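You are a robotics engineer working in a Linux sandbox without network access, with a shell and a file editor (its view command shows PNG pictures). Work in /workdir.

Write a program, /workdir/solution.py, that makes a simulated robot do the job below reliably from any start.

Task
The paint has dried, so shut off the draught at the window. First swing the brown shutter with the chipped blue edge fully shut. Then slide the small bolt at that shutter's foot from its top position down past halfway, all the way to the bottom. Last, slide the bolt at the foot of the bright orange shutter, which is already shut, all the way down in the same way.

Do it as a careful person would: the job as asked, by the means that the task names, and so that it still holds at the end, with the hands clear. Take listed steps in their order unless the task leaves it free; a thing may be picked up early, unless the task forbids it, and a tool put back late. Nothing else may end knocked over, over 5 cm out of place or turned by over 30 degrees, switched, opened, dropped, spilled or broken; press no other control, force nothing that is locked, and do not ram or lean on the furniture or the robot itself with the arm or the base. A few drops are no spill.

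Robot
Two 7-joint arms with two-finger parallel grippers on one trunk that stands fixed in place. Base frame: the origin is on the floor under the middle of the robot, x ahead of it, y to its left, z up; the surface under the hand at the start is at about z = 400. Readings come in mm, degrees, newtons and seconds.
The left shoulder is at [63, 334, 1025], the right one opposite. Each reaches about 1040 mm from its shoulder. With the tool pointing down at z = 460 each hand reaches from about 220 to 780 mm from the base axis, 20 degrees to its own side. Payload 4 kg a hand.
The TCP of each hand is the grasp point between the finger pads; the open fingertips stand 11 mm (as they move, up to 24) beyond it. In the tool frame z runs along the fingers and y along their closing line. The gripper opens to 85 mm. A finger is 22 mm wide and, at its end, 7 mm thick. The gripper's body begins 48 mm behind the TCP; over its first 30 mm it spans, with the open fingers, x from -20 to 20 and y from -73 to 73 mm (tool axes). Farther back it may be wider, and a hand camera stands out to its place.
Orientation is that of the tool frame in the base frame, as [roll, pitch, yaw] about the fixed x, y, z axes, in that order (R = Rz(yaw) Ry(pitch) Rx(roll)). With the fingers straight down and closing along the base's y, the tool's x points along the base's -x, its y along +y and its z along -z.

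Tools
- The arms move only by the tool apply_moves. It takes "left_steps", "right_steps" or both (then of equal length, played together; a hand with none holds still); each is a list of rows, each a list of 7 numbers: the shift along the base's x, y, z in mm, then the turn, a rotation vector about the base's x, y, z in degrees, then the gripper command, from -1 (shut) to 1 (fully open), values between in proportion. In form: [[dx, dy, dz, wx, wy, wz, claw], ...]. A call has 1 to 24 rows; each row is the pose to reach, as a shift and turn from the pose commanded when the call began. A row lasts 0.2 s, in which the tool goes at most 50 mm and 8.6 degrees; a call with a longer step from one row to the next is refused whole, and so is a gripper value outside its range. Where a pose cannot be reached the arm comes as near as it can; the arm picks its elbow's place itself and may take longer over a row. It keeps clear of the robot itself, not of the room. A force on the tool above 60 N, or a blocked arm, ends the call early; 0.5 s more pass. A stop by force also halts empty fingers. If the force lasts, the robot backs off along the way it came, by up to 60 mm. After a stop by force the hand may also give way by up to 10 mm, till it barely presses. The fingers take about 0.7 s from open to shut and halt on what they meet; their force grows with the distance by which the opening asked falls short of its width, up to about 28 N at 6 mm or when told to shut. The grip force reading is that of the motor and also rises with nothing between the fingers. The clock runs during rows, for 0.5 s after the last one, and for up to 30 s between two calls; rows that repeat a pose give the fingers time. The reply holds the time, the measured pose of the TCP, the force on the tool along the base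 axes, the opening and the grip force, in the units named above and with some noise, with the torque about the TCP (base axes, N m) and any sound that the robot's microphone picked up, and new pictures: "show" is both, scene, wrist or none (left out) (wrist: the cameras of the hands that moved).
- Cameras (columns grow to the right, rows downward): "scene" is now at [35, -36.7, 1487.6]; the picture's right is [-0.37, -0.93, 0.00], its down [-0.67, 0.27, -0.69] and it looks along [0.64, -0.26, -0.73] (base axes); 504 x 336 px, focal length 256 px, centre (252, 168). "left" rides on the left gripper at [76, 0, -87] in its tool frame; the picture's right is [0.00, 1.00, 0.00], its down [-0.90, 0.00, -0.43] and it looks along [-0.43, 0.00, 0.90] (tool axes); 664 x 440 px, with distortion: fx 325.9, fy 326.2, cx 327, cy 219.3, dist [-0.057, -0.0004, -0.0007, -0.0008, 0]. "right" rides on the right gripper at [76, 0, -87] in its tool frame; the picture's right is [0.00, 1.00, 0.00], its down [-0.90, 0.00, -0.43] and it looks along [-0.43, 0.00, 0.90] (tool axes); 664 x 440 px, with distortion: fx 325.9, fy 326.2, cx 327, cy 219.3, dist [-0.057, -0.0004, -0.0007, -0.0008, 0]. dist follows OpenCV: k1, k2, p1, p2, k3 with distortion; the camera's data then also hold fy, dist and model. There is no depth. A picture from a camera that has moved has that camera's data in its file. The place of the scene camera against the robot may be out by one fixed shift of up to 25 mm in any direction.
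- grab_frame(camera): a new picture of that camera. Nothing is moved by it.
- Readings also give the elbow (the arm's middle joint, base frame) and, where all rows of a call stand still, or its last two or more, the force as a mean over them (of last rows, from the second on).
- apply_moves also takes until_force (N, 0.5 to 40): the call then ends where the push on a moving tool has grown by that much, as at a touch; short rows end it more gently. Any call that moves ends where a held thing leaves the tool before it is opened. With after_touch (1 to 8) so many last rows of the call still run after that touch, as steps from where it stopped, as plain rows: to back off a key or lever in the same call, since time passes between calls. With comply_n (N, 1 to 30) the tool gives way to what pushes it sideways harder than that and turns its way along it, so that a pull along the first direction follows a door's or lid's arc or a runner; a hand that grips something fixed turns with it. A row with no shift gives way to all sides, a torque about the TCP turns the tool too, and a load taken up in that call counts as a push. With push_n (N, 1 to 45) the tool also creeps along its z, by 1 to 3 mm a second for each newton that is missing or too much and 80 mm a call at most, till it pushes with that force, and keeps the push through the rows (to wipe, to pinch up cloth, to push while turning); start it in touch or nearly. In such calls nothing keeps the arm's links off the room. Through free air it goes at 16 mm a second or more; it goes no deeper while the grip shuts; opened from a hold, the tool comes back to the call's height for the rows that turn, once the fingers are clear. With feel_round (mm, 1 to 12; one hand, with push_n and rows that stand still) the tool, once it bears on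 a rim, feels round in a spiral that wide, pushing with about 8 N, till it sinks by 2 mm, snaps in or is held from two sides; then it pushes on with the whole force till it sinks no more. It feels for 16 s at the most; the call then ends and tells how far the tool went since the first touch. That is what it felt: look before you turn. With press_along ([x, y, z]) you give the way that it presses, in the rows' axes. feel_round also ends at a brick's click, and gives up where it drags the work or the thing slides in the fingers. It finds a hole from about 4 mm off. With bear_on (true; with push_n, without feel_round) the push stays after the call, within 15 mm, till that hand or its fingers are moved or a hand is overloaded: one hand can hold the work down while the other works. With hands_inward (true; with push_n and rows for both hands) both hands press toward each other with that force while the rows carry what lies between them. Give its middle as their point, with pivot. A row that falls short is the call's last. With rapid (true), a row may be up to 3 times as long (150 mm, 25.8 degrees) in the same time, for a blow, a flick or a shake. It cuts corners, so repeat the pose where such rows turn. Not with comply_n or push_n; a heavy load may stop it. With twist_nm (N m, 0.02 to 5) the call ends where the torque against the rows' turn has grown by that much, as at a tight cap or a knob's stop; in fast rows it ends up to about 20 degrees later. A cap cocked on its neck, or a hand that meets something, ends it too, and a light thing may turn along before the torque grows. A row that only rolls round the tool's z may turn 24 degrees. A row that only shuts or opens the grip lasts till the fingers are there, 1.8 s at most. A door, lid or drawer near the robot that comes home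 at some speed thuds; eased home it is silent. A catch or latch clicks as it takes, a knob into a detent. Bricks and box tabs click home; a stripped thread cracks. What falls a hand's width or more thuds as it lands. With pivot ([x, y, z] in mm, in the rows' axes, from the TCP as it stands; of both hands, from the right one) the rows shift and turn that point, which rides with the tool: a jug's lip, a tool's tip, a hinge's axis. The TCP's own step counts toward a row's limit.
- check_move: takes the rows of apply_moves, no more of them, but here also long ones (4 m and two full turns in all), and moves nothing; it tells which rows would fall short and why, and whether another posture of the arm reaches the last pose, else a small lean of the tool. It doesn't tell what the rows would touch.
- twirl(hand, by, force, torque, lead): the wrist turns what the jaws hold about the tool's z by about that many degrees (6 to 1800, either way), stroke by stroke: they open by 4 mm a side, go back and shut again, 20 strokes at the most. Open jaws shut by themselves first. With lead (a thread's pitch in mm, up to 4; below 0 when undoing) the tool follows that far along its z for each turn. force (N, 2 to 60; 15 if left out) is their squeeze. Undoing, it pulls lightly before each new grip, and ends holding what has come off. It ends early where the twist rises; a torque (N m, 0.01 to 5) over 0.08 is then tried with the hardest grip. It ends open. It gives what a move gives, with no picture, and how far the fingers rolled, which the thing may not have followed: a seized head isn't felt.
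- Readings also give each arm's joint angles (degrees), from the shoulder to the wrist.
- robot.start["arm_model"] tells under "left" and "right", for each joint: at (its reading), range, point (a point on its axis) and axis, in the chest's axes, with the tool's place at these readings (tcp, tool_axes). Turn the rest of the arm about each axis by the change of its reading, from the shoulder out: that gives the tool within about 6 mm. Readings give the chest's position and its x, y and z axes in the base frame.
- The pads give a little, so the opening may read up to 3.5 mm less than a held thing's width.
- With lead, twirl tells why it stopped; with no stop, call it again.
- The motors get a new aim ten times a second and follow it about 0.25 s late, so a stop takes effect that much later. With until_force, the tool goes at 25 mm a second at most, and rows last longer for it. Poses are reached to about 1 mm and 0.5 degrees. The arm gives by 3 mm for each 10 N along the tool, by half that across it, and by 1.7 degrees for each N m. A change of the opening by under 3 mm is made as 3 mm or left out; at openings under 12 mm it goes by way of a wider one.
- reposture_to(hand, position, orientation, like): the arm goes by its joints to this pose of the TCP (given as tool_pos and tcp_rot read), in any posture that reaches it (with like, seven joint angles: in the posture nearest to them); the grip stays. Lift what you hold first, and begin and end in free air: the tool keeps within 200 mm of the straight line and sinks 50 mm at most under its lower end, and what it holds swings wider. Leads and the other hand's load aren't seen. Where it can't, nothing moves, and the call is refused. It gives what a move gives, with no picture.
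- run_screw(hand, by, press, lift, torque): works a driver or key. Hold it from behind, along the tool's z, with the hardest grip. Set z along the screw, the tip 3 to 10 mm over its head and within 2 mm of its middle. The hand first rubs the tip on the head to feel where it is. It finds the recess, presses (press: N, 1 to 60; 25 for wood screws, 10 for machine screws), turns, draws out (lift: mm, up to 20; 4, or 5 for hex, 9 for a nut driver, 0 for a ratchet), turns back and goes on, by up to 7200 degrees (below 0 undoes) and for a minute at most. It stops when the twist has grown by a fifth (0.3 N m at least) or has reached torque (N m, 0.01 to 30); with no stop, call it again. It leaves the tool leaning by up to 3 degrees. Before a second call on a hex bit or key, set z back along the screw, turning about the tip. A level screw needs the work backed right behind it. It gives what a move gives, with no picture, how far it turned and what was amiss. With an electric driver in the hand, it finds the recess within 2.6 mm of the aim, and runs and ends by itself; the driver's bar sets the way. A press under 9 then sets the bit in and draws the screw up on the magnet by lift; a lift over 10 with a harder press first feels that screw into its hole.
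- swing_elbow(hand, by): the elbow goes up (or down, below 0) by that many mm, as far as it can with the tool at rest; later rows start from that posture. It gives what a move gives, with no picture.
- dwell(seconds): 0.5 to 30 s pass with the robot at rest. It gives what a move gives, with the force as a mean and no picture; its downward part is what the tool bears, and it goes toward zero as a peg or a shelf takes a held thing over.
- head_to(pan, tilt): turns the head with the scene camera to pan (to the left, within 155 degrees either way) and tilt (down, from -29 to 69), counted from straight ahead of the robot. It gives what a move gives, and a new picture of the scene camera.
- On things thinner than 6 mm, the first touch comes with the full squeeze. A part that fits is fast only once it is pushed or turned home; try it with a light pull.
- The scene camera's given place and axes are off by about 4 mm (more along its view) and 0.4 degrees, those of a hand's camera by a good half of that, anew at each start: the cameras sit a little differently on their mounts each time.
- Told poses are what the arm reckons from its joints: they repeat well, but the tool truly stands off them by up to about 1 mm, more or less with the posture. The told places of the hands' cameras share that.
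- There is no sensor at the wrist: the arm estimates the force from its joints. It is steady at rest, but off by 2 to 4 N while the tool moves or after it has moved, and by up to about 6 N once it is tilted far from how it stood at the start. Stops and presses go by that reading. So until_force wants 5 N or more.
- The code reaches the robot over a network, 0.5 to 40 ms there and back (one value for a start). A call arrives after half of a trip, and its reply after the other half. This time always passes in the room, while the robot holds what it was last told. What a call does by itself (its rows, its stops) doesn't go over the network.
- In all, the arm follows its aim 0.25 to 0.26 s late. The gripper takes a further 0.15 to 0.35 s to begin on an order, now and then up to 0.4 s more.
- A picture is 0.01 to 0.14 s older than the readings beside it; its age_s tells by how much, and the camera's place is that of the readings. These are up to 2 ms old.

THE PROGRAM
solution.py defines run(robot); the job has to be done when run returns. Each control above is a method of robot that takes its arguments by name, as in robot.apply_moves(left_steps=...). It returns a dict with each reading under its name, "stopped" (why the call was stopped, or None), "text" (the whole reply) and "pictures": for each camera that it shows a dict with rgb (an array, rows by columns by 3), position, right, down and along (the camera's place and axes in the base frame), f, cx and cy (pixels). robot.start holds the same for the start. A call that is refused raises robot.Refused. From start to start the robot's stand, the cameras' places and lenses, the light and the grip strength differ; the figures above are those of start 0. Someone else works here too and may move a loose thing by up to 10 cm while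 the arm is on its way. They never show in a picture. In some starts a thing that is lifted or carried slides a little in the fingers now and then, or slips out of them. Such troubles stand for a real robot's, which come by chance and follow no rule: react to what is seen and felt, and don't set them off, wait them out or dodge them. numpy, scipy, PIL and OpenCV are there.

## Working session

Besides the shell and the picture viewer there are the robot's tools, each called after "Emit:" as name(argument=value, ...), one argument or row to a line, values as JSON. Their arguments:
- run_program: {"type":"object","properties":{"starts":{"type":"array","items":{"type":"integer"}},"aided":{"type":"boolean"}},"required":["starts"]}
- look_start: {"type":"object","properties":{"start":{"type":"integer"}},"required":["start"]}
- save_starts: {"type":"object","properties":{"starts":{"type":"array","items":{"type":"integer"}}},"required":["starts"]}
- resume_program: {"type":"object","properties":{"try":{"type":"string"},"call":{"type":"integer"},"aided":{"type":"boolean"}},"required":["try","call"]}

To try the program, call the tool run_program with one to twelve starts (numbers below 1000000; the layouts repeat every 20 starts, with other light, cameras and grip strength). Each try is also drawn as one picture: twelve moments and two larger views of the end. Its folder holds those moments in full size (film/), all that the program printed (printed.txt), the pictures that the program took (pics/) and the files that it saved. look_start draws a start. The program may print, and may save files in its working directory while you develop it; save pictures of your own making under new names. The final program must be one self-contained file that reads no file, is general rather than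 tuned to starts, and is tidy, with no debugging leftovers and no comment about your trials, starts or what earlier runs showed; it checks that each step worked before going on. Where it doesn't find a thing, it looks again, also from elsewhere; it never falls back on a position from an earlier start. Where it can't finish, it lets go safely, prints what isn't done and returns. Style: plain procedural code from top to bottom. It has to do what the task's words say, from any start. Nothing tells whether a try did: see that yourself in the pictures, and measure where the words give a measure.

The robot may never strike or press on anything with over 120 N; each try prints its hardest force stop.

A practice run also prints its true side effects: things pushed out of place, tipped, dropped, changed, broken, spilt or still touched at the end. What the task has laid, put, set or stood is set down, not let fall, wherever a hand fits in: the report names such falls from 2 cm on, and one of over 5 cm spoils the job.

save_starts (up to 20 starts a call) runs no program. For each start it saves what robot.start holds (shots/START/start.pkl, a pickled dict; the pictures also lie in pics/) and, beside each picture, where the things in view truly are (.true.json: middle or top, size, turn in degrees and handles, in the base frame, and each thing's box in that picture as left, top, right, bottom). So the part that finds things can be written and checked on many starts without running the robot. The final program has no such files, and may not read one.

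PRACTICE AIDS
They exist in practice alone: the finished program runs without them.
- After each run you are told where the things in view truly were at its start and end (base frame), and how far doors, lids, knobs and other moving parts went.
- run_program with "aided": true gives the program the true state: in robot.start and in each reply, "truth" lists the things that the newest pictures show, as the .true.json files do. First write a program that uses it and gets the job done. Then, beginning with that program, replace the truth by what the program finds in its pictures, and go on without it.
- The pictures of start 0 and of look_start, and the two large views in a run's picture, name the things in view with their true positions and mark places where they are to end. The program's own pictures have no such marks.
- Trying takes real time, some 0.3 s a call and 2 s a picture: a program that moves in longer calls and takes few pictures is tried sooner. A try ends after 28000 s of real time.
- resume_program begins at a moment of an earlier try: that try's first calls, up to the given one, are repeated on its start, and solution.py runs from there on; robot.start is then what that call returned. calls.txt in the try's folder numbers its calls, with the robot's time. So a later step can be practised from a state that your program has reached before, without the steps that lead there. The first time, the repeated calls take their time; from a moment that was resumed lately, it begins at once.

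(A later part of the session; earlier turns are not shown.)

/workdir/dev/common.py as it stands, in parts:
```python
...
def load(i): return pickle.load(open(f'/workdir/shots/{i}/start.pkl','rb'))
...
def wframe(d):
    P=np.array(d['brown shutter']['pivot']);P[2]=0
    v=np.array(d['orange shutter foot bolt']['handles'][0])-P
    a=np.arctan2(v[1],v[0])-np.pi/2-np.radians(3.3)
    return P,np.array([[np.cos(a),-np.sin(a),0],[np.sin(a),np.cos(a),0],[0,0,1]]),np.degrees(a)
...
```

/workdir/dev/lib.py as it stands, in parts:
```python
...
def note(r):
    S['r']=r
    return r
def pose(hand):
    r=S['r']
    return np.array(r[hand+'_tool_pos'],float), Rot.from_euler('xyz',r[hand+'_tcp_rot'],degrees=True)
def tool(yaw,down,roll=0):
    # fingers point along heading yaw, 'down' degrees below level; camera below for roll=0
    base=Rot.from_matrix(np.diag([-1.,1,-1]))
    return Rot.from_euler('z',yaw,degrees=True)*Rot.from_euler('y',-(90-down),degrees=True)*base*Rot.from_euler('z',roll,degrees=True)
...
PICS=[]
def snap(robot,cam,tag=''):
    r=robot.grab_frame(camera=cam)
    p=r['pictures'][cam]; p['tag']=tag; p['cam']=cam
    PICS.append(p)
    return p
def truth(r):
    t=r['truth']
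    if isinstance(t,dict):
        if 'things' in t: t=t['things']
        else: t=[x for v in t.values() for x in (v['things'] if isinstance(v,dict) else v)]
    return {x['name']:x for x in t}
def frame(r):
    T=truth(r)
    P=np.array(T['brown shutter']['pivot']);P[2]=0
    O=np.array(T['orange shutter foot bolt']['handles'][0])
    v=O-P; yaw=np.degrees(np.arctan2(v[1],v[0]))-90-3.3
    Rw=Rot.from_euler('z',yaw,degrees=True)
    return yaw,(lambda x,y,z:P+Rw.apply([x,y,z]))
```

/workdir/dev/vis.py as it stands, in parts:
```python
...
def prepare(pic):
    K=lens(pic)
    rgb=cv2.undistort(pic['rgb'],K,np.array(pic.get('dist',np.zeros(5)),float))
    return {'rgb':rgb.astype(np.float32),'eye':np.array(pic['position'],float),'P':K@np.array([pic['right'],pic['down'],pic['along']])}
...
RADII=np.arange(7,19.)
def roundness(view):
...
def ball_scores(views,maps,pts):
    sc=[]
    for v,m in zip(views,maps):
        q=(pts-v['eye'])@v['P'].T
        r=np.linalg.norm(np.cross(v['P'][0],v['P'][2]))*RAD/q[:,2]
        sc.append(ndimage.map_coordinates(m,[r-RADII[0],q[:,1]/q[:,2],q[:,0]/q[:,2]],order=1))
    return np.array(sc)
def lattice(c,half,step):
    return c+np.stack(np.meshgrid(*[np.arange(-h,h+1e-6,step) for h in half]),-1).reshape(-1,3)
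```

View /workdir/m0.png

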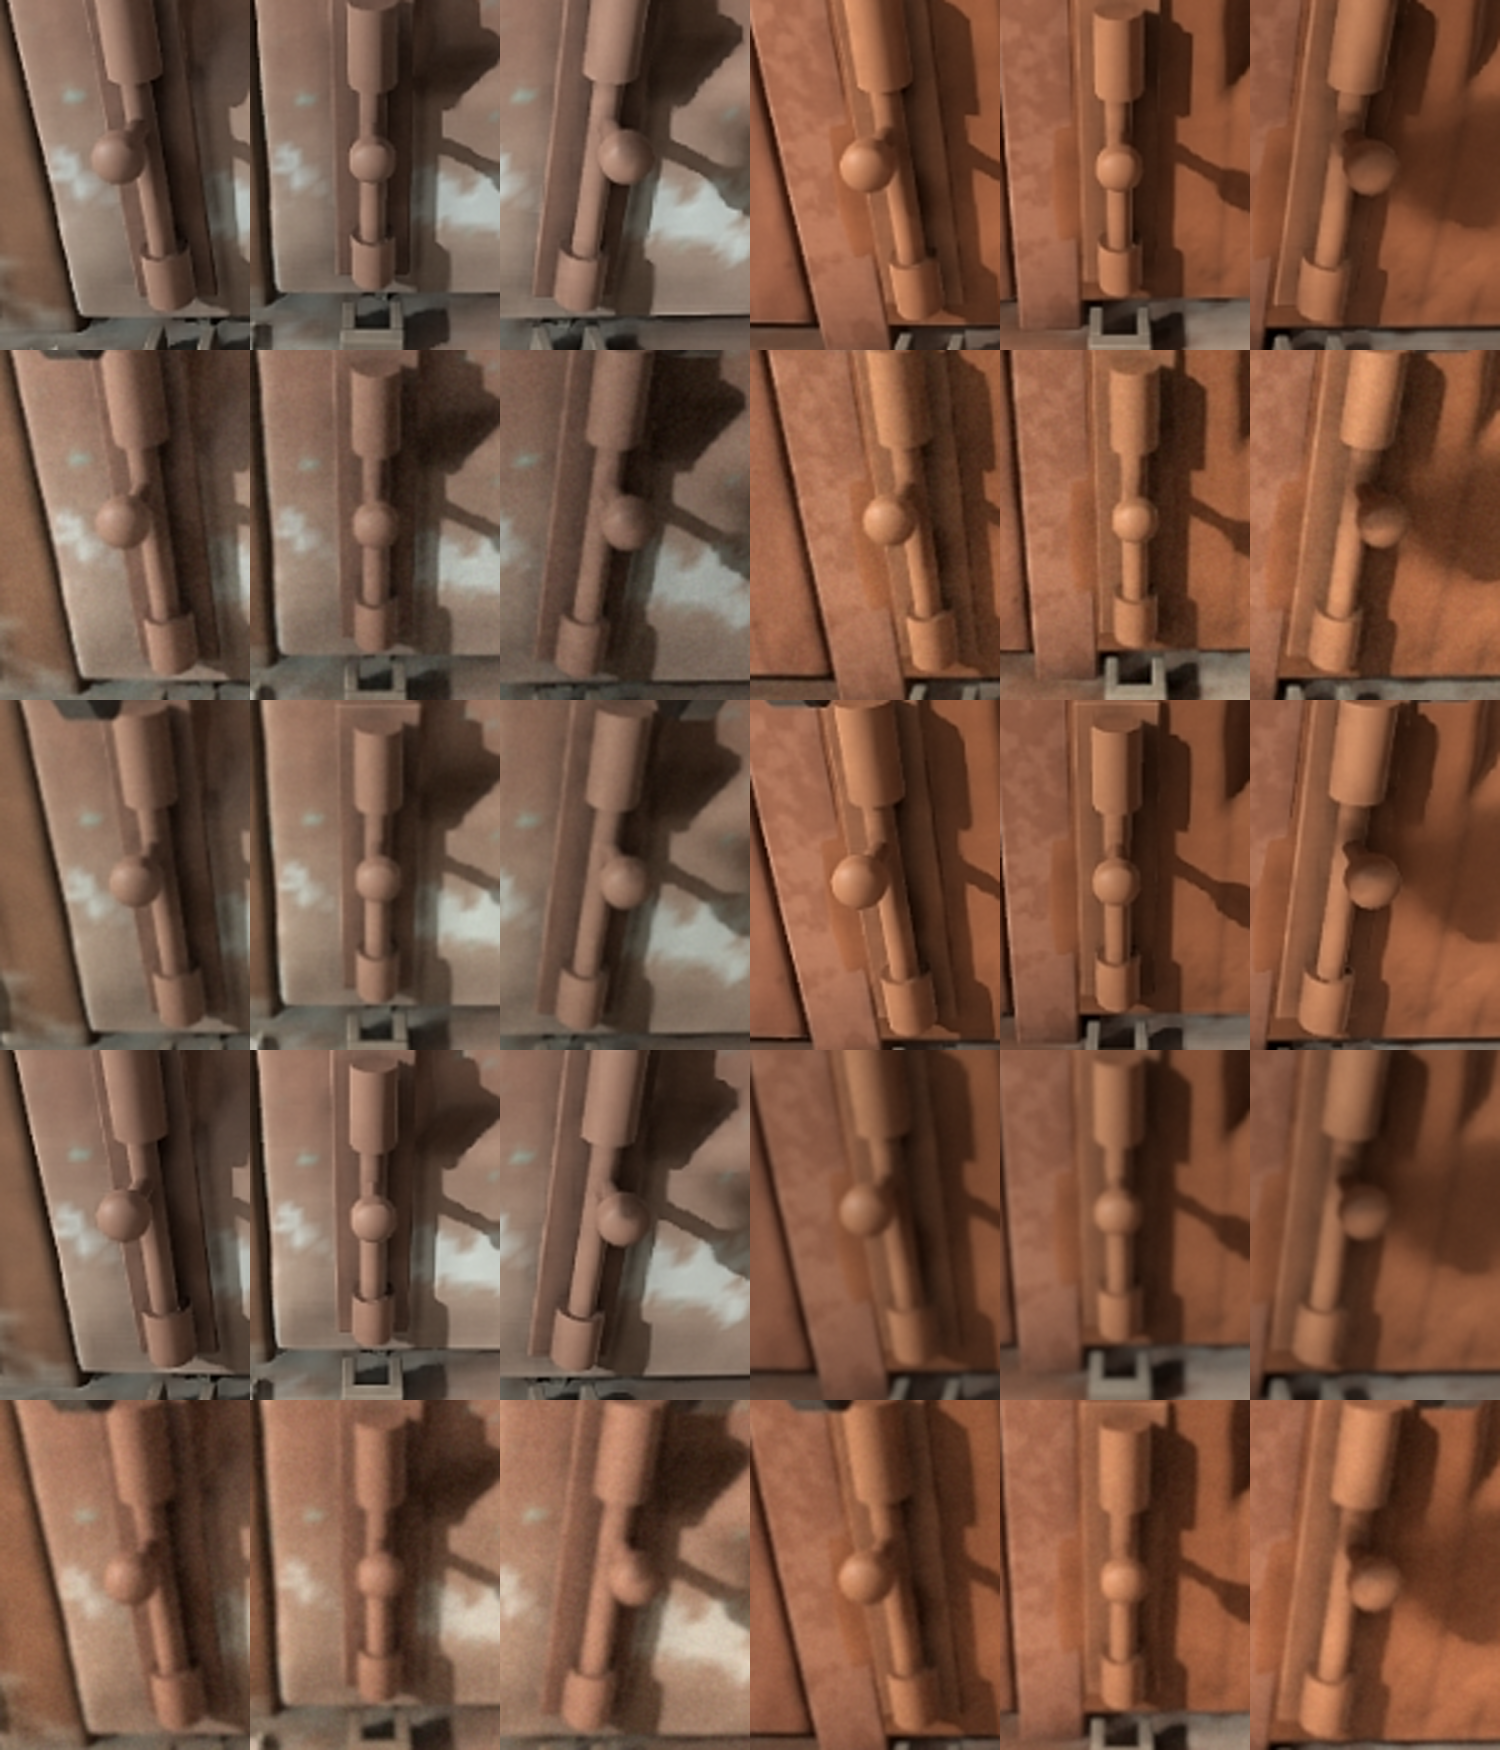

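```bash
cd /workdir/dev; cat > t9.py <<'E'
from common import *
import vis,glob,sys
from vis import *
np.set_printoptions(precision=2)
def dome(view,k):
    g=np.log(view['rgb'].mean(2)+10); out=[]
    for r in RADII:
        s=r*k
        b=cv2.GaussianBlur(g,(0,0),s)
        xx,yy,xy=(cv2.Sobel(b,cv2.CV_32F,*o,scale=.25) for o in((2,0),(0,2),(1,1)))
        out.append(-(xx+yy)/2*s*s-np.hypot((xx-yy)/2,xy)*s*s)
    return np.array(out)
def inward(view,lo,hi,eps,nsec=8,sig=1.2):
    g=cv2.GaussianBlur(np.log(view['rgb'].mean(2)+10),(0,0),sig)
    gx,gy=cv2.Sobel(g,cv2.CV_32F,1,0,scale=1/8),cv2.Sobel(g,cv2.CV_32F,0,1,scale=1/8)
    n=np.sqrt(gx*gx+gy*gy+eps**2)
    y,x=np.mgrid[-22:23,-22:23]; t=np.arctan2(y,x); d=np.hypot(x,y); out=[]
    for r in RADII:
        ring=((d>lo*r)&(d<hi*r))*1.; ring/=ring.sum()
        out.append(-cv2.filter2D(gx/n,-1,ring*np.cos(t))-cv2.filter2D(gy/n,-1,ring*np.sin(t)))
    return np.array(out)
D=[]
for f in sorted(glob.glob('../runs/008_start*/pics.pkl')):
    PI,T=pickle.load(open(f,'rb'))
    P,R,a=wframe(T)
    if a>30: continue
    for tag,y in(('brown',356),('orange',774)):
        D.append((f[12:-9]+tag,[prepare(p) for p in PI if p['tag']==tag],P,R,y))
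def ev(name,fn,comb=lambda s:s.mean(0),verbose=False):
    S=[]
    for nm,V,P,R,y in D:
        M=[fn(v) for v in V]
        G=lattice(np.array([-42,y,810]),(20,80,50),2); m=comb(ball_scores(V,M,G@R.T+P))
        e=G-[-45,y,812]; near=(np.linalg.norm(e[:,1:],axis=1)<8)&(abs(e[:,0])<10); far=np.linalg.norm(e[:,1:],axis=1)>12
        S.append([m[near].max(),m[far].max(),*e[near][m[near].argmax()]])
        if verbose: print(nm,np.array(S[-1]),e[far][m[far].argmax()])
    S=np.array(S); print(name,'true min %.3f false max %.3f'%(S[:,0].min(),S[:,1].max()),'ratio min %.2f'%(S[:,0]/S[:,1]).min(),'err',S[:,2:].mean(0),S[:,2:].std(0),flush=True)
if __name__=='__main__':
    for k in(.25,.35,.45):
        ev(f'dome{k}',lambda v:dome(v,k)); ev(f'dome{k} min',lambda v:dome(v,k),lambda s:s.min(0))
    for lo,hi in((.3,.9),(.5,.95),(.2,.8)):
      for eps in(.003,.01):
        ev(f'inward{lo,hi,eps}',lambda v:inward(v,lo,hi,eps))
E
time python t9.py
```

```text
dome0.25 true min 0.041 false max 0.085 ratio min 0.59 err [-1.22  2.44  3.67] [3.88 1.83 2.6 ]
dome0.25 min true min 0.026 false max 0.067 ratio min 0.61 err [-2.11  1.89  2.67] [3.9  1.82 2.4 ]
dome0.35 true min 0.061 false max 0.100 ratio min 0.72 err [-1.    1.89  2.56] [4.47 1.94 2.81]
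dome0.35 min true min 0.041 false max 0.085 ratio min 0.67 err [-1.56  2.    2.11] [4.56 2.11 2.62]
dome0.45 true min 0.082 false max 0.113 ratio min 0.77 err [-0.67  1.78  1.89] [4.77 1.87 3.49]
dome0.45 min true min 0.051 false max 0.092 ratio min 0.64 err [-0.44  2.11  1.56] [5.73 1.82 2.95]
inward(0.3, 0.9, 0.003) true min 0.700 false max 0.823 ratio min 0.91 err [-1.11  1.78  1.89] [3.86 2.1  2.16]
inward(0.3, 0.9, 0.01) true min 0.691 false max 0.793 ratio min 0.93 err [-1.33  1.67  2.  ] [3.73 2.03 2.31]
inward(0.5, 0.95, 0.003) true min 0.703 false max 0.847 ratio min 0.83 err [-1.11  1.33  1.78] [3.49 1.89 1.99]
inward(0.5, 0.95, 0.01) true min 0.683 false max 0.785 ratio min 0.92 err [-1.22  1.33  1.78] [3.26 1.89 1.99]
inward(0.2, 0.8, 0.003) true min 0.685 false max 0.841 ratio min 0.88 err [-1.    2.22  1.78] [4.37 1.87 2.57]
inward(0.2, 0.8, 0.01) true min 0.678 false max 0.810 ratio min 0.90 err [-1.11  2.22  1.78] [4.4  1.87 2.57]
real	1m55.223s
user	2m18.932s
sys	0m0.755s
```

```bash
cd /workdir/dev; cat > t10.py <<'E'
from t9 import *
ev('inw',lambda v:inward(v,.3,.9,.005),verbose=True)
ev('inw*round',lambda v:inward(v,.3,.9,.005).clip(0)*roundness(v).clip(0),verbose=True)
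E
time python t10.py
```

```text
start1brown [ 0.74  0.71 -1.    2.    6.  ] [ 23. -64. -34.]
start1orange [ 0.74  0.73 -5.    2.    4.  ] [ 17.   4. -48.]
start1009brown [ 0.77  0.76 -1.    2.    2.  ] [ 23. -66. -38.]
start1009orange [ 0.74  0.75 -1.   -2.    2.  ] [19.  0. 36.]
start1016brown [ 0.78  0.74  1.    0.   -2.  ] [ 23. -66. -40.]
start1016orange [ 0.73  0.77 -9.    4.    2.  ] [ 13.   6. -52.]
start2brown [0.73 0.7  1.   2.   2.  ] [ 23. -66. -36.]
start2orange [ 0.75  0.82 -1.    4.    4.  ] [ 21.   6. -50.]
start21brown [ 0.76  0.77 -1.    0.    0.  ] [ 23. -68. -40.]
start21orange [ 0.79  0.79 -7.    2.    2.  ] [ 15.   4. -52.]
start24brown [ 0.77  0.77 -3.    2.    2.  ] [ 23. -66. -38.]
start24orange [ 0.7   0.76 -3.    2.    2.  ] [ 19.   4. -52.]
start4brown [ 0.72  0.77 -1.    6.    2.  ] [ 21. -62. -38.]
start4orange [ 0.72  0.75 -1.    0.    6.  ] [ 21.   2. -50.]
start42brown [ 0.79  0.66  9.    4.   -2.  ] [23.  4. 36.]
start42orange [ 0.77  0.81 -1.    0.    2.  ] [ 21.   2. -52.]
start5brown [ 0.73  0.72  3.   -2.   -2.  ] [21.  0. 34.]
start5orange [ 0.76  0.77 -3.    2.    4.  ] [ 19.   4. -50.]
inw true min 0.698 false max 0.816 ratio min 0.91 err [-1.33  1.67  2.  ] [3.73 2.03 2.31]
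start1brown [0.24 0.2  1.   2.   4.  ] [ 19.   4. -50.]
start1orange [ 0.33  0.28 -3.    2.    4.  ] [ 17.   4. -52.]
start1009brown [ 0.26  0.23 -3.    2.    2.  ] [ 23.  28. -18.]
start1009orange [ 0.29  0.28  1.   -2.    0.  ] [ 17.   0. -52.]
start1016brown [ 0.29  0.23  3.    0.   -4.  ] [ 15.  -2. -12.]
start1016orange [ 0.25  0.32 -5.    2.    0.  ] [ 23. -26. -40.]
start2brown [0.24 0.19 3.   2.   0.  ] [ 17.   4. -52.]
start2orange [0.31 0.34 3.   2.   2.  ] [ 21.   6. -52.]
start21brown [ 0.26  0.27 -1.    0.    0.  ] [ 23.  26. -20.]
start21orange [ 0.34  0.3  -5.    2.    0.  ] [ 11.   4. -52.]
start24brown [ 0.25  0.24 -3.    0.    2.  ] [ 23.  26. -20.]
start24orange [ 0.3   0.29 -3.    2.    2.  ] [ 15.   4. -52.]
start4brown [ 0.25  0.24 -3.    6.    2.  ] [ 23.  30. -20.]
start4orange [0.3 0.3 1.  0.  4. ] [ 21.   2. -52.]
start42brown [ 0.28  0.19  7.    2.   -2.  ] [ 23.   2. -12.]
start42orange [ 0.31  0.28 -1.    0.    2.  ] [ 17.   2. -52.]
start5brown [ 0.24  0.18  5.   -2.   -4.  ] [ 15.   0. -52.]
start5orange [0.31 0.29 1.   2.   2.  ] [ 19.   4. -52.]
inw*round true min 0.236 false max 0.341 ratio min 0.76 err [-0.11  1.22  0.89] [3.35 1.78 2.33]
real	0m46.440s
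user	0m50.195s
sys	0m0.461s
```

```bash
cd /workdir/dev; cat > t10.py <<'E'
from t9 import *
def quad(view,lo,hi,eps,sig,mode):
    g=cv2.GaussianBlur(np.log(view['rgb'].mean(2)+10),(0,0),sig)
    gx,gy=cv2.Sobel(g,cv2.CV_32F,1,0,scale=1/8),cv2.Sobel(g,cv2.CV_32F,0,1,scale=1/8)
    n=gx*gx+gy*gy+eps**2
    c,s=(gx*gx-gy*gy)/n,2*gx*gy/n
    y,x=np.mgrid[-22:23,-22:23]; t=np.arctan2(y,x); d=np.hypot(x,y); out=[]
    for r in RADII:
        ring=np.clip(d-lo*r+.5,0,1)*np.clip(hi*r-d+.5,0,1); ring/=ring.sum()
        if mode=='s': out.append(2*cv2.filter2D(s,-1,ring*np.sin(2*t)))
        elif mode=='cs': out.append(cv2.filter2D(s,-1,ring*np.sin(2*t))+cv2.filter2D(c,-1,ring*np.cos(2*t)))
        elif mode=='min': out.append(2*np.minimum(cv2.filter2D(s,-1,ring*np.sin(2*t)),cv2.filter2D(c,-1,ring*np.cos(2*t))))
    return np.array(out)
if __name__=='__main__':
  import multiprocessing as mp
  def job(a): cv2.setNumThreads(1); ev(str(a),lambda v:quad(v,*a))
  A=[(lo,hi,eps,sig,m) for lo,hi in((.4,1.1),(.7,1.1),(.2,1.05)) for eps in(.004,) for sig in(1.0,1.5) for m in('s','cs','min')]
  with mp.Pool(4) as p: p.map(job,A,1)
E
nproc; time OMP_NUM_THREADS=1 python t10.py
```

```text
2
Still running in the background as job /tmp/bash_jobs.1000/3f6a68677cd5 (pid 2719).
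```

```bash
kill -- -$(cat /tmp/bash_jobs.1000/3f6a68677cd5/pid); cd /workdir/dev; cat > t11.py <<'E'
from t10 import *
import vis
vis.RADII=np.arange(8,14.); import t10,t9; t10.RADII=t9.RADII=vis.RADII
for a in [(lo,hi,eps,sig,m) for lo,hi in((.4,1.1),(.7,1.1),(.2,1.05)) for eps in(.004,) for sig in(1.0,1.5) for m in('s','cs','min')]:
    ev(str(a),lambda v:quad(v,*a))
E
time timeout 550 python t11.py
```

```text
(0.4, 1.1, 0.004, 1.0, 's') true min 0.425 false max 0.582 ratio min 0.73 err [-2.    1.89  1.89] [3.48 2.05 2.45]
(0.4, 1.1, 0.004, 1.0, 'cs') true min 0.406 false max 0.523 ratio min 0.88 err [-1.22  2.78  1.78] [3.26 1.9  1.99]
(0.4, 1.1, 0.004, 1.0, 'min') true min 0.320 false max 0.450 ratio min 0.80 err [-2.    2.67  1.78] [3.21 1.63 2.3 ]
(0.4, 1.1, 0.004, 1.5, 's') true min 0.436 false max 0.639 ratio min 0.68 err [-1.56  1.89  1.67] [3.99 2.05 2.77]
(0.4, 1.1, 0.004, 1.5, 'cs') true min 0.406 false max 0.573 ratio min 0.81 err [-1.22  2.78  1.78] [3.26 1.9  1.99]
(0.4, 1.1, 0.004, 1.5, 'min') true min 0.292 false max 0.502 ratio min 0.70 err [-1.33  3.    1.67] [2.92 1.8  2.24]
(0.7, 1.1, 0.004, 1.0, 's') true min 0.473 false max 0.635 ratio min 0.75 err [-1.22  0.89  1.22] [3.52 1.52 2.59]
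(0.7, 1.1, 0.004, 1.0, 'cs') true min 0.383 false max 0.616 ratio min 0.75 err [-1.22  1.67  1.44] [3.26 1.91 2.39]
(0.7, 1.1, 0.004, 1.0, 'min') true min 0.243 false max 0.548 ratio min 0.54 err [-2.    2.22  1.56] [3.61 1.87 2.27]
(0.7, 1.1, 0.004, 1.5, 's') true min 0.465 false max 0.685 ratio min 0.70 err [-0.11  1.    0.56] [4.07 1.8  2.97]
(0.7, 1.1, 0.004, 1.5, 'cs') true min 0.382 false max 0.645 ratio min 0.73 err [0.11 1.89 0.78] [3.66 2.16 2.68]
(0.7, 1.1, 0.004, 1.5, 'min') true min 0.223 false max 0.594 ratio min 0.45 err [-0.33  2.56  0.67] [3.27 2.09 2.58]
(0.2, 1.05, 0.004, 1.0, 's') true min 0.395 false max 0.544 ratio min 0.73 err [-1.78  2.44  2.11] [3.6  1.95 2.35]
(0.2, 1.05, 0.004, 1.0, 'cs') true min 0.392 false max 0.474 ratio min 0.90 err [-1.56  2.89  2.11] [3.11 1.66 2.16]
(0.2, 1.05, 0.004, 1.0, 'min') true min 0.319 false max 0.402 ratio min 0.89 err [-1.33  3.    1.89] [3.21 1.8  2.45]
(0.2, 1.05, 0.004, 1.5, 's') true min 0.429 false max 0.596 ratio min 0.72 err [-1.33  2.78  2.11] [3.35 1.78 2.62]
(0.2, 1.05, 0.004, 1.5, 'cs') true min 0.398 false max 0.527 ratio min 0.84 err [-1.22  2.89  1.89] [3.12 1.66 2.16]
(0.2, 1.05, 0.004, 1.5, 'min') true min 0.294 false max 0.457 ratio min 0.80 err [-0.78  3.11  1.67] [3.52 1.91 2.33]
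real	2m10.676s
user	2m46.286s
sys	0m0.787s
```

```bash
cd /workdir/dev; cat > t11.py <<'E'
from t10 import *
import vis
vis.RADII=np.arange(8,14.); import t10,t9; t10.RADII=t9.RADII=vis.RADII
def ev2(name,fn):
    S=[]
    for nm,V,P,R,y in D:
        M=[fn(v) for v in V]
        G=lattice(np.array([-45,y,810]),(10,80,50),2); s=ball_scores(V,M,G@R.T+P); row=[]
        e=G-[-45,y,812]; near=(np.linalg.norm(e[:,1:],axis=1)<8); far=np.linalg.norm(e[:,1:],axis=1)>12
        for m in(s.mean(0),s.min(0)):
            row+=[m[near].max(),m[far].max()]
        S.append(row)
    S=np.array(S); print(name,'mean: %.2f %.2f r %.2f | min: %.2f %.2f r %.2f'%(S[:,0].min(),S[:,1].max(),(S[:,0]/S[:,1]).min(),S[:,2].min(),S[:,3].max(),(S[:,2]/S[:,3]).min()),flush=True)
ev2('inw',lambda v:inward(v,.3,.9,.005))
ev2('inw',lambda v:inward(v,.3,.9,.01))
ev2('round',roundness)
ev2('quad',lambda v:quad(v,.2,1.05,.004,1.,'cs'))
ev2('quad',lambda v:quad(v,.2,1.05,.004,1.,'min'))
ev2('quad*inw',lambda v:quad(v,.2,1.05,.004,1.,'cs').clip(0)*inward(v,.3,.9,.01))
E
time timeout 550 python t11.py
```

```text
inw mean: 0.69 0.71 r 1.01 | min: 0.60 0.67 r 0.95
inw mean: 0.69 0.69 r 1.03 | min: 0.59 0.65 r 0.98
round mean: 0.35 0.47 r 0.81 | min: 0.27 0.40 r 0.69
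quad mean: 0.39 0.36 r 1.20 | min: 0.21 0.30 r 0.81
quad mean: 0.32 0.25 r 1.36 | min: 0.19 0.21 r 0.88
quad*inw mean: 0.29 0.24 r 1.35 | min: 0.11 0.18 r 0.94
real	0m57.255s
user	0m57.147s
sys	0m0.378s
```

```bash
cd /workdir; cut -c1-230 runs/008_start17/printed.txt | head -60; cut -c1-230 runs/008_start1/printed.txt | head -40; python - <<'E'
import pickle
s=pickle.load(open('shots/17/start.pkl','rb'))
print(s.keys()); print(s['arm_model']['left']); print(s['text'][:1200])
E
```

```text
left 36760 52.530318396111475 50.09631727663803
right 3031 64.4638632649152 50.09631727663803
left to [ 293.8  457.3 1137.3] at [ 293.8  457.5 1137.2] rot err 0.4 F [-1.1, -0.3, -1.6] J [-82.5, -38.3, -28.4, 115.5, -19.5, 66.9, -175.4] elb [20.0, 70.0, 1352.9] None
left to [ 254.1  487.7 1137.3] at [ 254.   487.4 1137.2] rot err 0.6 F [-0.7, 0.7, -1.3] J [-86.6, -38.0, -18.9, 117.8, -21.8, 68.3, -161.7] elb [39.1, 70.0, 1355.1] None
left to [ 293.8  457.3 1197.3] at [ 293.7  456.9 1198. ] rot err 0.3 F [-1.2, -0.2, -2.1] J [-104.3, -43.1, -25.3, 104.2, -31.3, 85.2, -157.7] elb [125.9, 47.9, 1329.9] None
left to [ 210.8  404.9 1050. ] at [ 211.1  404.6 1048.9] rot err 0.6 F [-0.6, 0.7, 0.6] J [-90.3, -63.1, -6.8, 138.7, -28.8, 72.8, -143.8] elb [56.1, -44.9, 1214.9] None
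left to [ 164.8  443.4 1050. ] at [ 208.9  407.  1049.6] rot err 0.3 F [-0.4, 0.4, -0.9] J [-90.3, -62.4, -6.6, 138.5, -28.4, 72.6, -143.5] elb [56.0, -42.9, 1219.0] None
left to [ 210.8  404.9 1110. ] at [ 210.6  404.2 1110.3] rot err 0.5 F [-0.9, 0.6, -1.0] J [-91.1, -59.6, -6.4, 127.3, -26.8, 80.1, -146.7] elb [61.9, -32.9, 1236.9] None
left to [ 469.1  214.9 1050. ] at [ 374.8  284.4 1071.4] rot err 1.2 F [-0.8, 2.2, -1.5] J [-104.9, -77.6, -30.3, 114.8, -51.5, 97.3, -168.0] elb [159.9, -69.0, 1112.0] None
left to [636.  383.3 889.7] at [ 376.1  284.9 1070.8] rot err 1.2 F [-0.5, 1.7, -1.6] J [-105.0, -77.5, -30.5, 115.0, -51.8, 97.1, -167.8] elb [160.1, -69.0, 1113.0] None
left to [700.1 460.  889.7] at [ 376.   284.9 1070.8] rot err 1.2 F [-0.4, 1.7, -1.4] J [-105.0, -77.5, -30.5, 115.0, -51.8, 97.1, -167.8] elb [160.1, -69.0, 1113.0] None
left to [719.4 483.1 889.7] at [ 376.   284.8 1070.8] rot err 1.2 F [-0.4, 1.6, -1.5] J [-105.0, -77.5, -30.5, 115.0, -51.8, 97.1, -167.8] elb [160.1, -69.0, 1113.0] None
time: 24.7
left_tool_pos: [376.0, 284.8, 1070.8]
left_tcp_rot: [-179.9, 36.2, -129.9]
left_ft_force: [-0.4, 1.6, -1.5]
left_moment: [-0.15, 0.04, -0.12]
left_grip_width: 0.0
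left_grip_force: 20.5
left_joint angles: [-105.0, -77.5, -30.5, 115.0, -51.8, 97.1, -167.8]
left_elbow: [160.1, -69.0, 1113.0]
left hand out of reach, approached as far as the arm can: row 2 (row 2: the arm would meet the other arm; short by 3.0 mm and 0.0 degrees)
right_tool_pos: [370.1, 66.3, 1183.6]
right_tcp_rot: [180.0, 0.0, 180.0]
right_ft_force: [-0.9, -0.6, -0.7]
right_moment: [0.15, -0.21, -0.17]
right_grip_width: 85.3
right_grip_force: 0.0
right_joint angles: [52.2, 29.2, 0.9, 42.0, -0.5, 108.8, 128.5]
right_elbow: [189.9, -171.0, 1392.0]
left joints allow a turn about the tool's z of: [0.0, 0.0]
chest position: [-0.0, 0.0, 1024.9]
chest axes: [[1.0, 0.0, 0.0], [0.0, 1.0, 0.0], [0.0, 0.0, 1.0]]
head pan, tilt: [32.8, 39.9]
left to [639.1 418.2 900. ] at [ 376.   284.9 1070.8] rot err 1.2 F [-0.4, 1.6, -1.5] J [-105.0, -77.5, -30.5, 115.0, -51.8, 97.1, -167.8] elb [160.1, -69.0, 1113.0] None
left to [649.8 409.2 895. ] at [ 376.   284.8 1070.8] rot err 1.8 F [-0.4, 1.6, -1.4] J [-105.0, -77.5, -30.5, 115.0, -51.8, 97.1, -167.8] elb [160.1, -69.0, 1113.0] None
left to [583.3 438.8 925. ] at [ 376.   284.9 1070.8] rot err 1.8 F [-0.5, 1.7, -1.7] J [-105.0, -77.5, -30.5, 115.0, -51.8, 97.1, -167.8] elb [160.1, -69.0, 1113.0] None
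left to [542.4 499.1 895. ] at [541.9 500.4 895.1] rot err 0.6 F [-3.6, 1.5, -0.2] J [-141.0, -86.6, -66.3, 118.3, -94.6, 76.6, -148.9] elb [380.8, 59.0, 1044.0] None
left to [ 469.1  214.9 1050. ] at [501.9 338.8 981.9] rot err 1.5 F [-1.0, 2.2, -1.2] J [-134.9, -97.6, -28.4, 114.2, -82.1, 114.2, -163.1] elb [350.0, 31.1, 965.9] None
left to [ 213.6  532.9 1000. ] at [342.  447.3 991.7] rot err 0.7 F [-1.0, -0.4, -2.1] J [-140.0, -77.3, -25.8, 138.6, -62.0, 99.7, -119.1] elb [371.2, 60.9, 1114.9] None
left to [329.2 677.4 895. ] at [330.3 656.6 903.5] rot err 0.3 F [-1.6, 0.2, -0.9] J [-175.4, -47.9, -85.8, 139.6, -100.6, 60.8, -80.6] elb [375.1, 293.1, 1302.1] None
left to [262.6 707.  925. ] at [330.4 656.6 903.6] rot err 0.3 F [-1.6, 0.2, -1.0] J [-175.3, -47.9, -85.7, 139.5, -100.5, 60.8, -80.6] elb [375.1, 293.1, 1302.1] None
left to [221.8 767.2 895. ] at [329.  657.  904.7] rot err 0.3 F [-1.1, 0.9, -0.9] J [-175.4, -48.7, -84.7, 139.5, -100.0, 62.1, -80.9] elb [378.0, 293.1, 1298.0] None
left 18822 -6.085783714086976 -6.110714241735169
left to [ 359.5  111.4 1103.7] at [ 359.2  111.4 1104.3] rot err 0.3 F [0.6, -1.8, -0.5] J [41.6, -8.4, -11.9, 111.8, 26.1, 56.7, 121.6] elb [17.0, 376.1, 1441.0] None
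left to [ 364.8  161.1 1103.7] at [ 364.4  161.5 1102.4] rot err 0.3 F [0.3, -2.4, -1.1] J [39.8, -13.9, -4.6, 116.3, 22.4, 53.5, 131.9] elb [-13.9, 399.0, 1433.1] None
left to [ 359.5  111.4 1163.7] at [ 360.3  111.4 1164.9] rot err 0.1 F [1.4, -1.2, -1.1] J [41.8, -9.5, -10.8, 101.5, 22.9, 66.6, 127.9] elb [10.8, 381.0, 1439.8] None
left to [ 409.3   97.1 1050. ] at [ 408.9   96.6 1049.3] rot err 0.3 F [0.1, -1.1, -1.6] J [39.3, -0.8, -13.4, 119.6, 42.1, 41.5, 106.0] elb [58.0, 338.9, 1446.1] None
left to [ 415.7  156.7 1050. ] at [ 415.9  156.8 1050.1] rot err 0.4 F [-0.6, -2.8, -0.9] J [34.5, -7.0, -6.8, 125.3, 37.0, 34.7, 119.0] elb [20.0, 364.0, 1441.9] None
left to [ 409.3   97.1 1110. ] at [ 409.2   97.  1110.7] rot err 0.3 F [0.1, -2.1, -0.9] J [39.0, -4.5, -12.5, 110.8, 33.4, 50.4, 117.8] elb [37.0, 356.1, 1444.0] None
right to [ 395.1 -223.3 1050. ] at [ 395.1 -223.3 1049.7] rot err 0.3 F [-0.3, -0.8, 1.8] J [-52.1, -30.8, -53.6, 125.1, -27.9, 41.1, -175.3] elb [-80.8, -161.9, 1384.1] None
right to [ 627.9 -268.3  889.7] at [ 628.4 -268.4  890. ] rot err 0.3 F [0.4, -1.4, 1.7] J [-133.5, -41.4, -122.5, 111.6, -82.6, 25.6, -121.4] elb [243.0, -114.9, 1337.0] None
right to [ 727.3 -278.9  889.7] at [ 726.5 -279.   889.1] rot err 0.2 F [-0.7, -1.5, 2.4] J [-141.4, -51.5, -121.3, 92.6, -74.6, 35.0, -135.2] elb [311.0, -111.0, 1282.9] None
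right to [ 757.1 -282.1  889.7] at [ 743.3 -280.7  890.8] rot err 0.2 F [-1.9, -1.4, 2.2] J [-142.9, -53.3, -120.4, 88.5, -73.1, 37.7, -138.2] elb [321.9, -112.9, 1271.9] stopped in row 16 (right hand): the force on the tool chang
time: 20.4
left_tool_pos: [409.3, 97.6, 1110.2]
left_tcp_rot: [-179.9, 37.9, 174.2]
left_ft_force: [-0.2, -1.3, -1.2]
left_moment: [0.09, -0.16, 0.31]
left_grip_width: 85.2
left_grip_force: 0.1
left_joint angles: [38.9, -4.6, -12.5, 111.0, 33.4, 50.2, 117.8]
left_elbow: [36.0, 355.9, 1444.0]
right_tool_pos: [743.3, -280.7, 890.8]
right_tcp_rot: [179.9, 34.8, 173.9]
right_ft_force: [-1.9, -1.4, 2.2]
right_moment: [0.12, 0.25, 0.06]
right_grip_width: 0.0
right_grip_force: 33.2
right_joint angles: [-142.9, -53.3, -120.4, 88.5, -73.1, 37.7, -138.2]
right_elbow: [321.9, -112.9, 1271.9]
right joints allow a turn about the tool's z of: [40.0, -360.0]
chest position: [-0.1, 0.0, 1024.9]
chest axes: [[1.0, 0.0, 0.0001], [0.0, 1.0, 0.0], [-0.0001, 0.0, 1.0]]
head pan, tilt: [-13.6, 33.9]
stopped in row 16 (right hand): the force on the tool changed by as much as was asked; the commanded pose now lies on the row's line, as far along as the tool got
right to [ 658.6 -251.5  900. ] at [ 658.8 -250.6  899.3] rot err 0.3 F [-2.0, -0.4, 1.2] J [-131.9, -45.3, -119.0, 104.6, -76.2, 30.4, -132.3] elb [251.0, -95.1, 1317.0] None
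right to [ 657.1 -265.4  895. ] at [ 656.9 -265.9  895.3] rot err 0.2 F [-1.3, -0.5, 2.7] J [-135.6, -42.4, -125.0, 108.6, -86.2, 23.8, -119.0] elb [255.1, -118.0, 1332.1] None
right to [ 644.7 -193.7  925. ] at [ 645.4 -194.4  924.8] rot err 0.4 F [1.0, -3.0, 2.0] J [-118.2, -48.9, -108.1, 105.0, -76.1, 32.8, -141.0] elb [199.9, -41.2, 1297.1] None
right to [ 672.  -126.2  895. ] at [ 671.8 -125.8  894.7] rot err 0.4 F [0.0, -0.8, 2.3] J [-116.1, -57.8, -108.2, 95.8, -73.8, 35.8, -155.2] elb [206.1, -1.1, 1244.1] None
right to [ 395.1 -223.3 1050. ] at [ 394.8 -222.3 1050.3] rot err 0.6 F [-0.1, -1.6, -0.4] J [-85.6, -59.7, -41.2, 125.8, -61.2, 78.8, -133.9] elb [25.0, 34.0, 1232.8] None
left to [ 517.2  166.  1000. ] at [516.6 166.7 999.9] rot err 0.2 F [0.4, -2.8, -1.2] J [25.9, 8.7, -1.4, 117.9, 32.0, 23.6, 132.7] elb [119.0, 306.9, 1440.8] None
left to [701.6 150.2 895. ] at [702.6 149.3 895. ] rot err 0.2 F [0.9, -0.9, 0.4] J [20.6, 37.4, 2.1, 96.9, 39.0, 10.9, 130.3] elb [301.0, 244.9, 1359.2] None
dict_keys(['stopped', 'text', 'time', 'left_tool_pos', 'left_tcp_rot', 'left_ft_force', 'left_moment', 'left_grip_width', 'left_grip_force', 'left_joint angles', 'left_elbow', 'right_tool_pos', 'right_tcp_rot', 'right_ft_force', 'right_moment', 'right_grip_width', 'right_grip_force', 'right_joint angles', 'right_elbow', 'chest position', 'chest axes', 'head pan, tilt', 'pictures', 'arm_model'])
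{'at': [-30.02, -5.04, -1.0, 79.73, -0.09, 105.29, -151.01], 'range': [[-175.0, 175.0], [-126.0, 126.0], [-175.0, 175.0], [2.0, 145.0], [-175.0, 175.0], [-117.0, 117.0], [-175.0, 175.0]], 'point': [[60.0, 330.0, -128.4], [57.3, 334.7, 0.0], [38.1, 330.9, 209.6], [25.2, 316.1, 419.1], [204.1, 408.0, 474.2], [293.6, 457.4, 502.1], [293.7, 457.2, 334.7]], 'axis': [[0.0, 0.0, -1.0], [-0.5003, 0.8659, 0.0], [-0.0761, -0.044, 0.9961], [-0.4851, 0.8744, 0.0015], [0.8436, 0.4676, 0.2641], [-0.4848, 0.8746, 0.0], [0.0003, 0.0002, -1.0]], 'slides': [False, False, False, False, False, False, False], 'tcp': [293.7, 457.3, 192.6], 'tool_axes': [[-1.0, -0.0001, -0.0003], [-0.0001, 1.0, 0.0002], [0.0003, 0.0002, -1.0]]}
time: 0.0
left_tool_pos: [293.8, 457.3, 1217.3]
left_tcp_rot: [180.0, 0.0, 180.0]
left_ft_force: [0.0, 0.0, 0.0]
left_moment: [0.0, 0.0, 0.0]
left_grip_width: 85.3
left_grip_force: 0.0
left_joint angles: [-30.0, -5.0, -1.0, 79.7, -0.1, 105.3, -151.0]
left_elbow: [24.9, 316.0, 1444.1]
right_tool_pos: [370.2, 66.3, 1183.6]
right_tcp_rot: [180.0, 0.0, 180.0]
right_ft_force: [0.0, 0.0, 0.0]
right_moment: [0.0, 0.0, 0.0]
right_grip_width: 85.3
right_grip_force: 0.0
right_joint angles: [52.2, 29.2, 1.0, 42.0, -0.5, 108.8, 128.5]
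right_elbow: [189.9, -171.0, 1392.0]
chest position: [-0.0, 0.0, 1024.9]
chest axes: [[1.0, 0.0, 0.0], [0.0, 1.0, 0.0], [0.0, 0.0, 1.0]]
head pan, tilt: [32.8, 39.9]
```

```bash
cd /workdir; cat > dev/e4.py <<'E'
import cv2
LOG=[]
def log(*a): LOG.append(' '.join(str(x) for x in a))
def rays(pic):
    h,w=pic['rgb'].shape[:2]
    u,v=np.meshgrid(np.arange(w),np.arange(h))
    x=(u-pic['cx'])/pic['f'];y=(v-pic['cy'])/pic['f']
    return x[...,None]*pic['right']+y[...,None]*pic['down']+pic['along']
def mv(robot,hand,p,R=None,grip=1,step=40,hold=2,**kw):
    p0,R0=pose(hand)
    R=R0 if R is None else R
    d=np.array(p,float)-p0; w=(R*R0.inv()).as_rotvec(degrees=True)
    n=max(1,int(np.ceil(max(np.linalg.norm(d)/step,np.linalg.norm(w)/7))))
    n=min(n,24-hold)
    rows=[[*map(float,d*min(i+1,n)/n),*map(float,w*min(i+1,n)/n),grip] for i in range(n+hold)]
    r=note(robot.apply_moves(**{hand+'_steps':rows},**kw))
    q,Q=pose(hand); e=np.linalg.norm(q-p)
    log(hand,'to',np.array(p,float),'err %.1f %.1f'%(e,np.degrees((Q*R.inv()).magnitude())),'F',r[hand+'_ft_force'],'J',r[hand+'_joint angles'],'elb',r[hand+'_elbow'],r['stopped'])
    if e>3 and not r['stopped']: print('SHORT',hand,np.array(p),round(e),r[hand+'_joint angles']); log(r['text'])
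    return r
def repost(robot,hand,p,R,yaw):
    side=1 if hand=='left' else -1
    wrist=p-R.apply([0,0,309])-[63,334*side,1025]
    az=-side*np.degrees(np.arctan2(wrist[1],wrist[0]))
    s=1 if az+side*yaw>-8 else -1
    like=[float(az),15,0,120,s*30,30,s*140]
    t0=S['r']['time']
    try:
        r=note(robot.reposture_to(hand=hand,position=[float(x) for x in p],orientation=[float(x) for x in R.as_euler('xyz',degrees=True)],like=like))
        log('repost',hand,p,np.array(like),'->',r[hand+'_joint angles'],'err',np.linalg.norm(pose(hand)[0]-p),r['stopped'],'dt',r['time']-t0)
    except robot.Refused as e:
        print('REFUSED',e); log('REFUSED',e); mv(robot,hand,p,R)
def run(robot):
  try:
    note(robot.start)
    yaw,W=frame(robot.start)
    Rw=Rot.from_euler('z',yaw,degrees=True)
    best=None
    for hand in('left','right'):
        pic=robot.start['pictures'][hand]
        L=np.log(cv2.GaussianBlur(pic['rgb'].astype('f4'),(0,0),2)+4)
        m=((L[...,1]-L[...,2]>.3)&(L[...,0]-L[...,1]>.35)&(L[...,0]>np.log(100))).astype('u1')
        m=cv2.morphologyEx(m,cv2.MORPH_OPEN,np.ones((25,25)))>0
        if m.any():
            d=rays(pic)[m].mean(0)
            if best is None or m.sum()>best[0]: best=(m.sum(),hand,np.degrees(np.arctan2(d[1],d[0])))
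    _,hand,h=best
    def views(hand,p,R,offs,tag,grip=1):
        for o in offs:
            mv(robot,hand,p+o,R,grip=grip); snap(robot,hand,tag)
    p,_=pose(hand); Rh=Rot.from_euler('z',h,degrees=True)
    views(hand,p-[0,0,80],tool(h,54),Rh.apply([[0,0,0],[0,-50,0],[0,0,60]]),'first')
    def park(hand):
        side=1 if hand=='left' else -1
        mv(robot,hand,np.array([300,400*side,1200.]),tool(0,90))
    R=tool(yaw,55); tipv=R.apply([0,0,24])
    def press(hand,y):
        b=W(-45,y,812)+Rw.apply([-4.6,0,6.5])-tipv
        mv(robot,hand,b+Rw.apply([-35,0,30]),R,grip=-1)
        mv(robot,hand,b+Rw.apply([0,0,12]),R,grip=-1,step=5,until_force=8)
        f0=np.array(S['r'][hand+'_ft_force']); out=[]
        for i in range(30):
            r=note(robot.apply_moves(**{hand+'_steps':[[0,0,-2,0,0,0,-1]]*3}))
            f=Rw.inv().apply(np.array(r[hand+'_ft_force'])-f0); q=Rw.inv().apply(pose(hand)[0]-b)
            out.append([*q,*f])
            if f[2]>30 or (q[2]<-20 and f[2]>24): break
        log(np.array(out).T)
        mv(robot,hand,pose(hand)[0]+Rw.apply([-6,0,10]),R,grip=-1)
        mv(robot,hand,W(-90,y,865),R,grip=-1)
    near=Rw.apply([[0,-90,0],[0,-45,0],[0,0,0],[0,45,0],[0,90,0]])
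    high=Rw.apply([[0,70,0],[0,0,0],[0,-70,0]])
    Rv=tool(yaw,52)
    hand='left' if W(0,356,0)[1]>0 else 'right'
    park('right' if hand=='left' else 'left')
    repost(robot,hand,W(-280,280,1000),R,yaw)
    c=robot.check_move(**{hand+'_steps':[[*map(float,W(-14,280,870)-tipv-pose(hand)[0]),0,0,0,-1],[*map(float,W(-14,280,870)-tipv-pose(hand)[0]+[900,0,0]),0,0,0,-1]]}); log(c)
    mv(robot,hand,W(-130,280,870)-tipv,R,grip=-1)
    mv(robot,hand,W(-30,280,870)-tipv,R,grip=-1,step=5,until_force=8,hold=0)
    mv(robot,hand,W(0,280,870)-tipv,R,grip=-1,step=1.5,until_force=10,hold=0)
    mv(robot,hand,W(-100,280,880),R,grip=-1)
    views(hand,W(-100,356,910),Rv,high,'brown high')
    views(hand,W(-90,356,865),Rv,near,'brown near')
    press(hand,356)
    views(hand,W(-90,356,865),Rv,near,'brown down')
    mv(robot,hand,W(-280,356,1000),R)
    if hand=='right': park('right')
    hand='left'
    repost(robot,hand,W(-200,774,980),R,yaw)
    views(hand,W(-100,774,910),Rv,high,'orange high')
    views(hand,W(-90,774,865),Rv,near,'orange near')
    press(hand,774)
    views(hand,W(-90,774,865),Rv,near,'orange down')
    mv(robot,hand,W(-200,774,980),R)
  finally:
    pickle.dump((PICS,truth(robot.start)),open('pics.pkl','wb'))
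    open('log.txt','w').write('\n'.join(LOG))
E
cat dev/lib.py dev/e4.py > solution.py; python -c "import ast;ast.parse(open('solution.py').read())"
```

```text
(no output)
```

Emit:
run_program(
  starts=[3,17],
  aided=true,
)

```text
start 3: the program ran to its end; ended at 163 s after 136 calls; force stops 0; side effects: none; picture: runs/009_start3/film.png
truly, at the start (base frame, mm): brown shutter middle [829.0, -241.0, 1291.0], turned to 14.3 degrees (shut 0.0, open 72.0); brown shutter foot bolt middle [740.0, -85.0, 803.0], slid to 0.0 (shut 25.0, open 0.0); orange shutter foot bolt middle [774.0, 358.0, 803.0], slid to 0.0 (shut 25.0, open 0.0)
truly, at the end (base frame, mm): brown shutter middle [872.0, -230.0, 1291.0], turned to -0.0 degrees (shut 0.0, open 72.0); orange shutter foot bolt middle [774.0, 358.0, 778.0], slid to 25.0 (shut 25.0, open 0.0); bristles middle [689.0, 297.0, 729.0], turned to 0.2 degrees (shut 0.0, open 28.0); wide paint brush middle [590.0, 229.0, 728.0], turned 35.0 degrees; plaster chip middle [662.0, 423.0, 725.0], turned 17.0 degrees; plaster chip middle [661.0, 422.0, 722.0], turned -53.0 degrees; plaster chip middle [683.0, 433.0, 725.0], turned 57.0 degrees; plaster chip middle [682.0, 432.0, 722.0], turned -13.0 degrees; plaster chip middle [706.0, 416.0, 721.0], turned -12.0 degrees; plaster chip middle [684.0, 446.0, 722.0], turned -83.0 degrees; plaster chip middle [734.0, 389.0, 722.0], turned -3.0 degrees; plaster chip middle [708.0, 435.0, 722.0], turned -83.0 degrees; plaster chip middle [677.0, 472.0, 725.0], turned 87.0 degrees; plaster chip middle [676.0, 472.0, 722.0], turned 17.0 degrees; plaster chip middle [660.0, 481.0, 722.0], turned 65.0 degrees; plaster chip middle [734.0, 424.0,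 722.0], turned -73.0 degrees
truly, parts that move: brown shutter turns from 0 (shut) to 72 (open) degrees: 14.3 at the start, -0 to 14.3 on the way, -0 at the end; brown shutter foot bolt slides from 25 (shut) to 0 (open) mm: 0 at the start, 0 to 25 on the way, 25 at the end; orange shutter foot bolt slides from 25 (shut) to 0 (open) mm: 0 at the start, 0 to 25 on the way, 25 at the end; bristles turns from 0 (shut) to 28 (open) degrees: 0.2 at the start, 0.2 to 0.2 on the way, 0.2 at the end; orange shutter turns from 0 (shut) to 100 (open) degrees: 0 at the start, 0 to 0 on the way, 0 at the end
SHORT right [782.1 -61.4 821.9] 12 [21.0, 57.2, -6.0, 70.1, 36.8, 22.9, 133.8]
SHORT right [761.9 -64.  865. ] 11 [21.1, 51.0, -7.4, 74.2, 36.5, 26.6, 133.7]
SHORT left [733.4 353.9 821.5] 13 [-0.5, 47.0, 0.0, 94.8, 38.8, 5.5, 136.3]
SHORT left [712.9 351.1 865. ] 6 [-1.5, 39.7, -2.0, 98.4, 34.3, 9.1, 140.9]

start 17: the program ran to its end; ended at 160 s after 130 calls; force stops 0; side effects: none; picture: runs/009_start17/film.png
truly, at the start (base frame, mm): brown shutter middle [782.0, 391.0, 1291.0], turned to 14.3 degrees (shut 0.0, open 72.0); brown shutter foot bolt middle [610.0, 443.0, 803.0], slid to 0.0 (shut 25.0, open 0.0); orange shutter foot bolt middle [332.0, 790.0, 803.0], slid to 0.0 (shut 25.0, open 0.0); orange shutter middle [471.0, 709.0, 1292.0], turned to 0.0 degrees (shut 0.0, open 100.0)
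truly, at the end (base frame, mm): brown shutter middle [806.0, 428.0, 1291.0], turned to -0.0 degrees (shut 0.0, open 72.0); brown shutter foot bolt middle [653.0, 522.0, 778.0], slid to 25.0 (shut 25.0, open 0.0); orange shutter foot bolt middle [332.0, 790.0, 778.0], slid to 25.0 (shut 25.0, open 0.0); bristles middle [311.0, 687.0, 729.0], turned to 0.2 degrees (shut 0.0, open 28.0); wide paint brush middle [287.0, 569.0, 728.0], turned 78.0 degrees; plaster chip middle [205.0, 760.0, 725.0], turned 60.0 degrees; plaster chip middle [205.0, 758.0, 722.0], turned -10.0 degrees; plaster chip middle [214.0, 781.0, 725.0], turned 100.0 degrees; plaster chip middle [214.0, 781.0, 722.0], turned 30.0 degrees; plaster chip middle [243.0, 785.0, 721.0], turned 31.0 degrees; plaster chip middle [206.0, 791.0, 722.0], turned -40.0 degrees; plaster chip middle [281.0, 784.0, 722.0], turned 40.0 degrees; plaster chip middle [231.0, 800.0, 722.0], turned -40.0 degrees; plaster chip middle [183.0, 805.0, 725.0], turned 130.0 degrees; plaster chip middle [182.0, 805.0, 722.0], turned 60.0 degrees; plaster chip middle [257.0, 809.0, 722.0], turned -30.0 degrees
truly, parts that move: brown shutter turns from 0 (shut) to 72 (open) degrees: 14.3 at the start, -0 to 14.3 on the way, -0 at the end; brown shutter foot bolt slides from 25 (shut) to 0 (open) mm: 0 at the start, 0 to 25 on the way, 25 at the end; orange shutter foot bolt slides from 25 (shut) to 0 (open) mm: 0 at the start, 0 to 25 on the way, 25 at the end; orange shutter turns from 0 (shut) to 100 (open) degrees: 0 at the start, 0 to 0 on the way, 0 at the end; bristles turns from 0 (shut) to 28 (open) degrees: 0.2 at the start, 0.2 to 0.2 on the way, 0.2 at the end
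SHORT left [626.3 488.8 820.5] 14 [16.5, 46.4, 30.5, 105.7, 23.3, 9.2, 109.0]
SHORT left [305.  756.9 820.2] 13 [-48.6, 36.8, 23.0, 130.6, -132.0, 28.4, -37.4]
```

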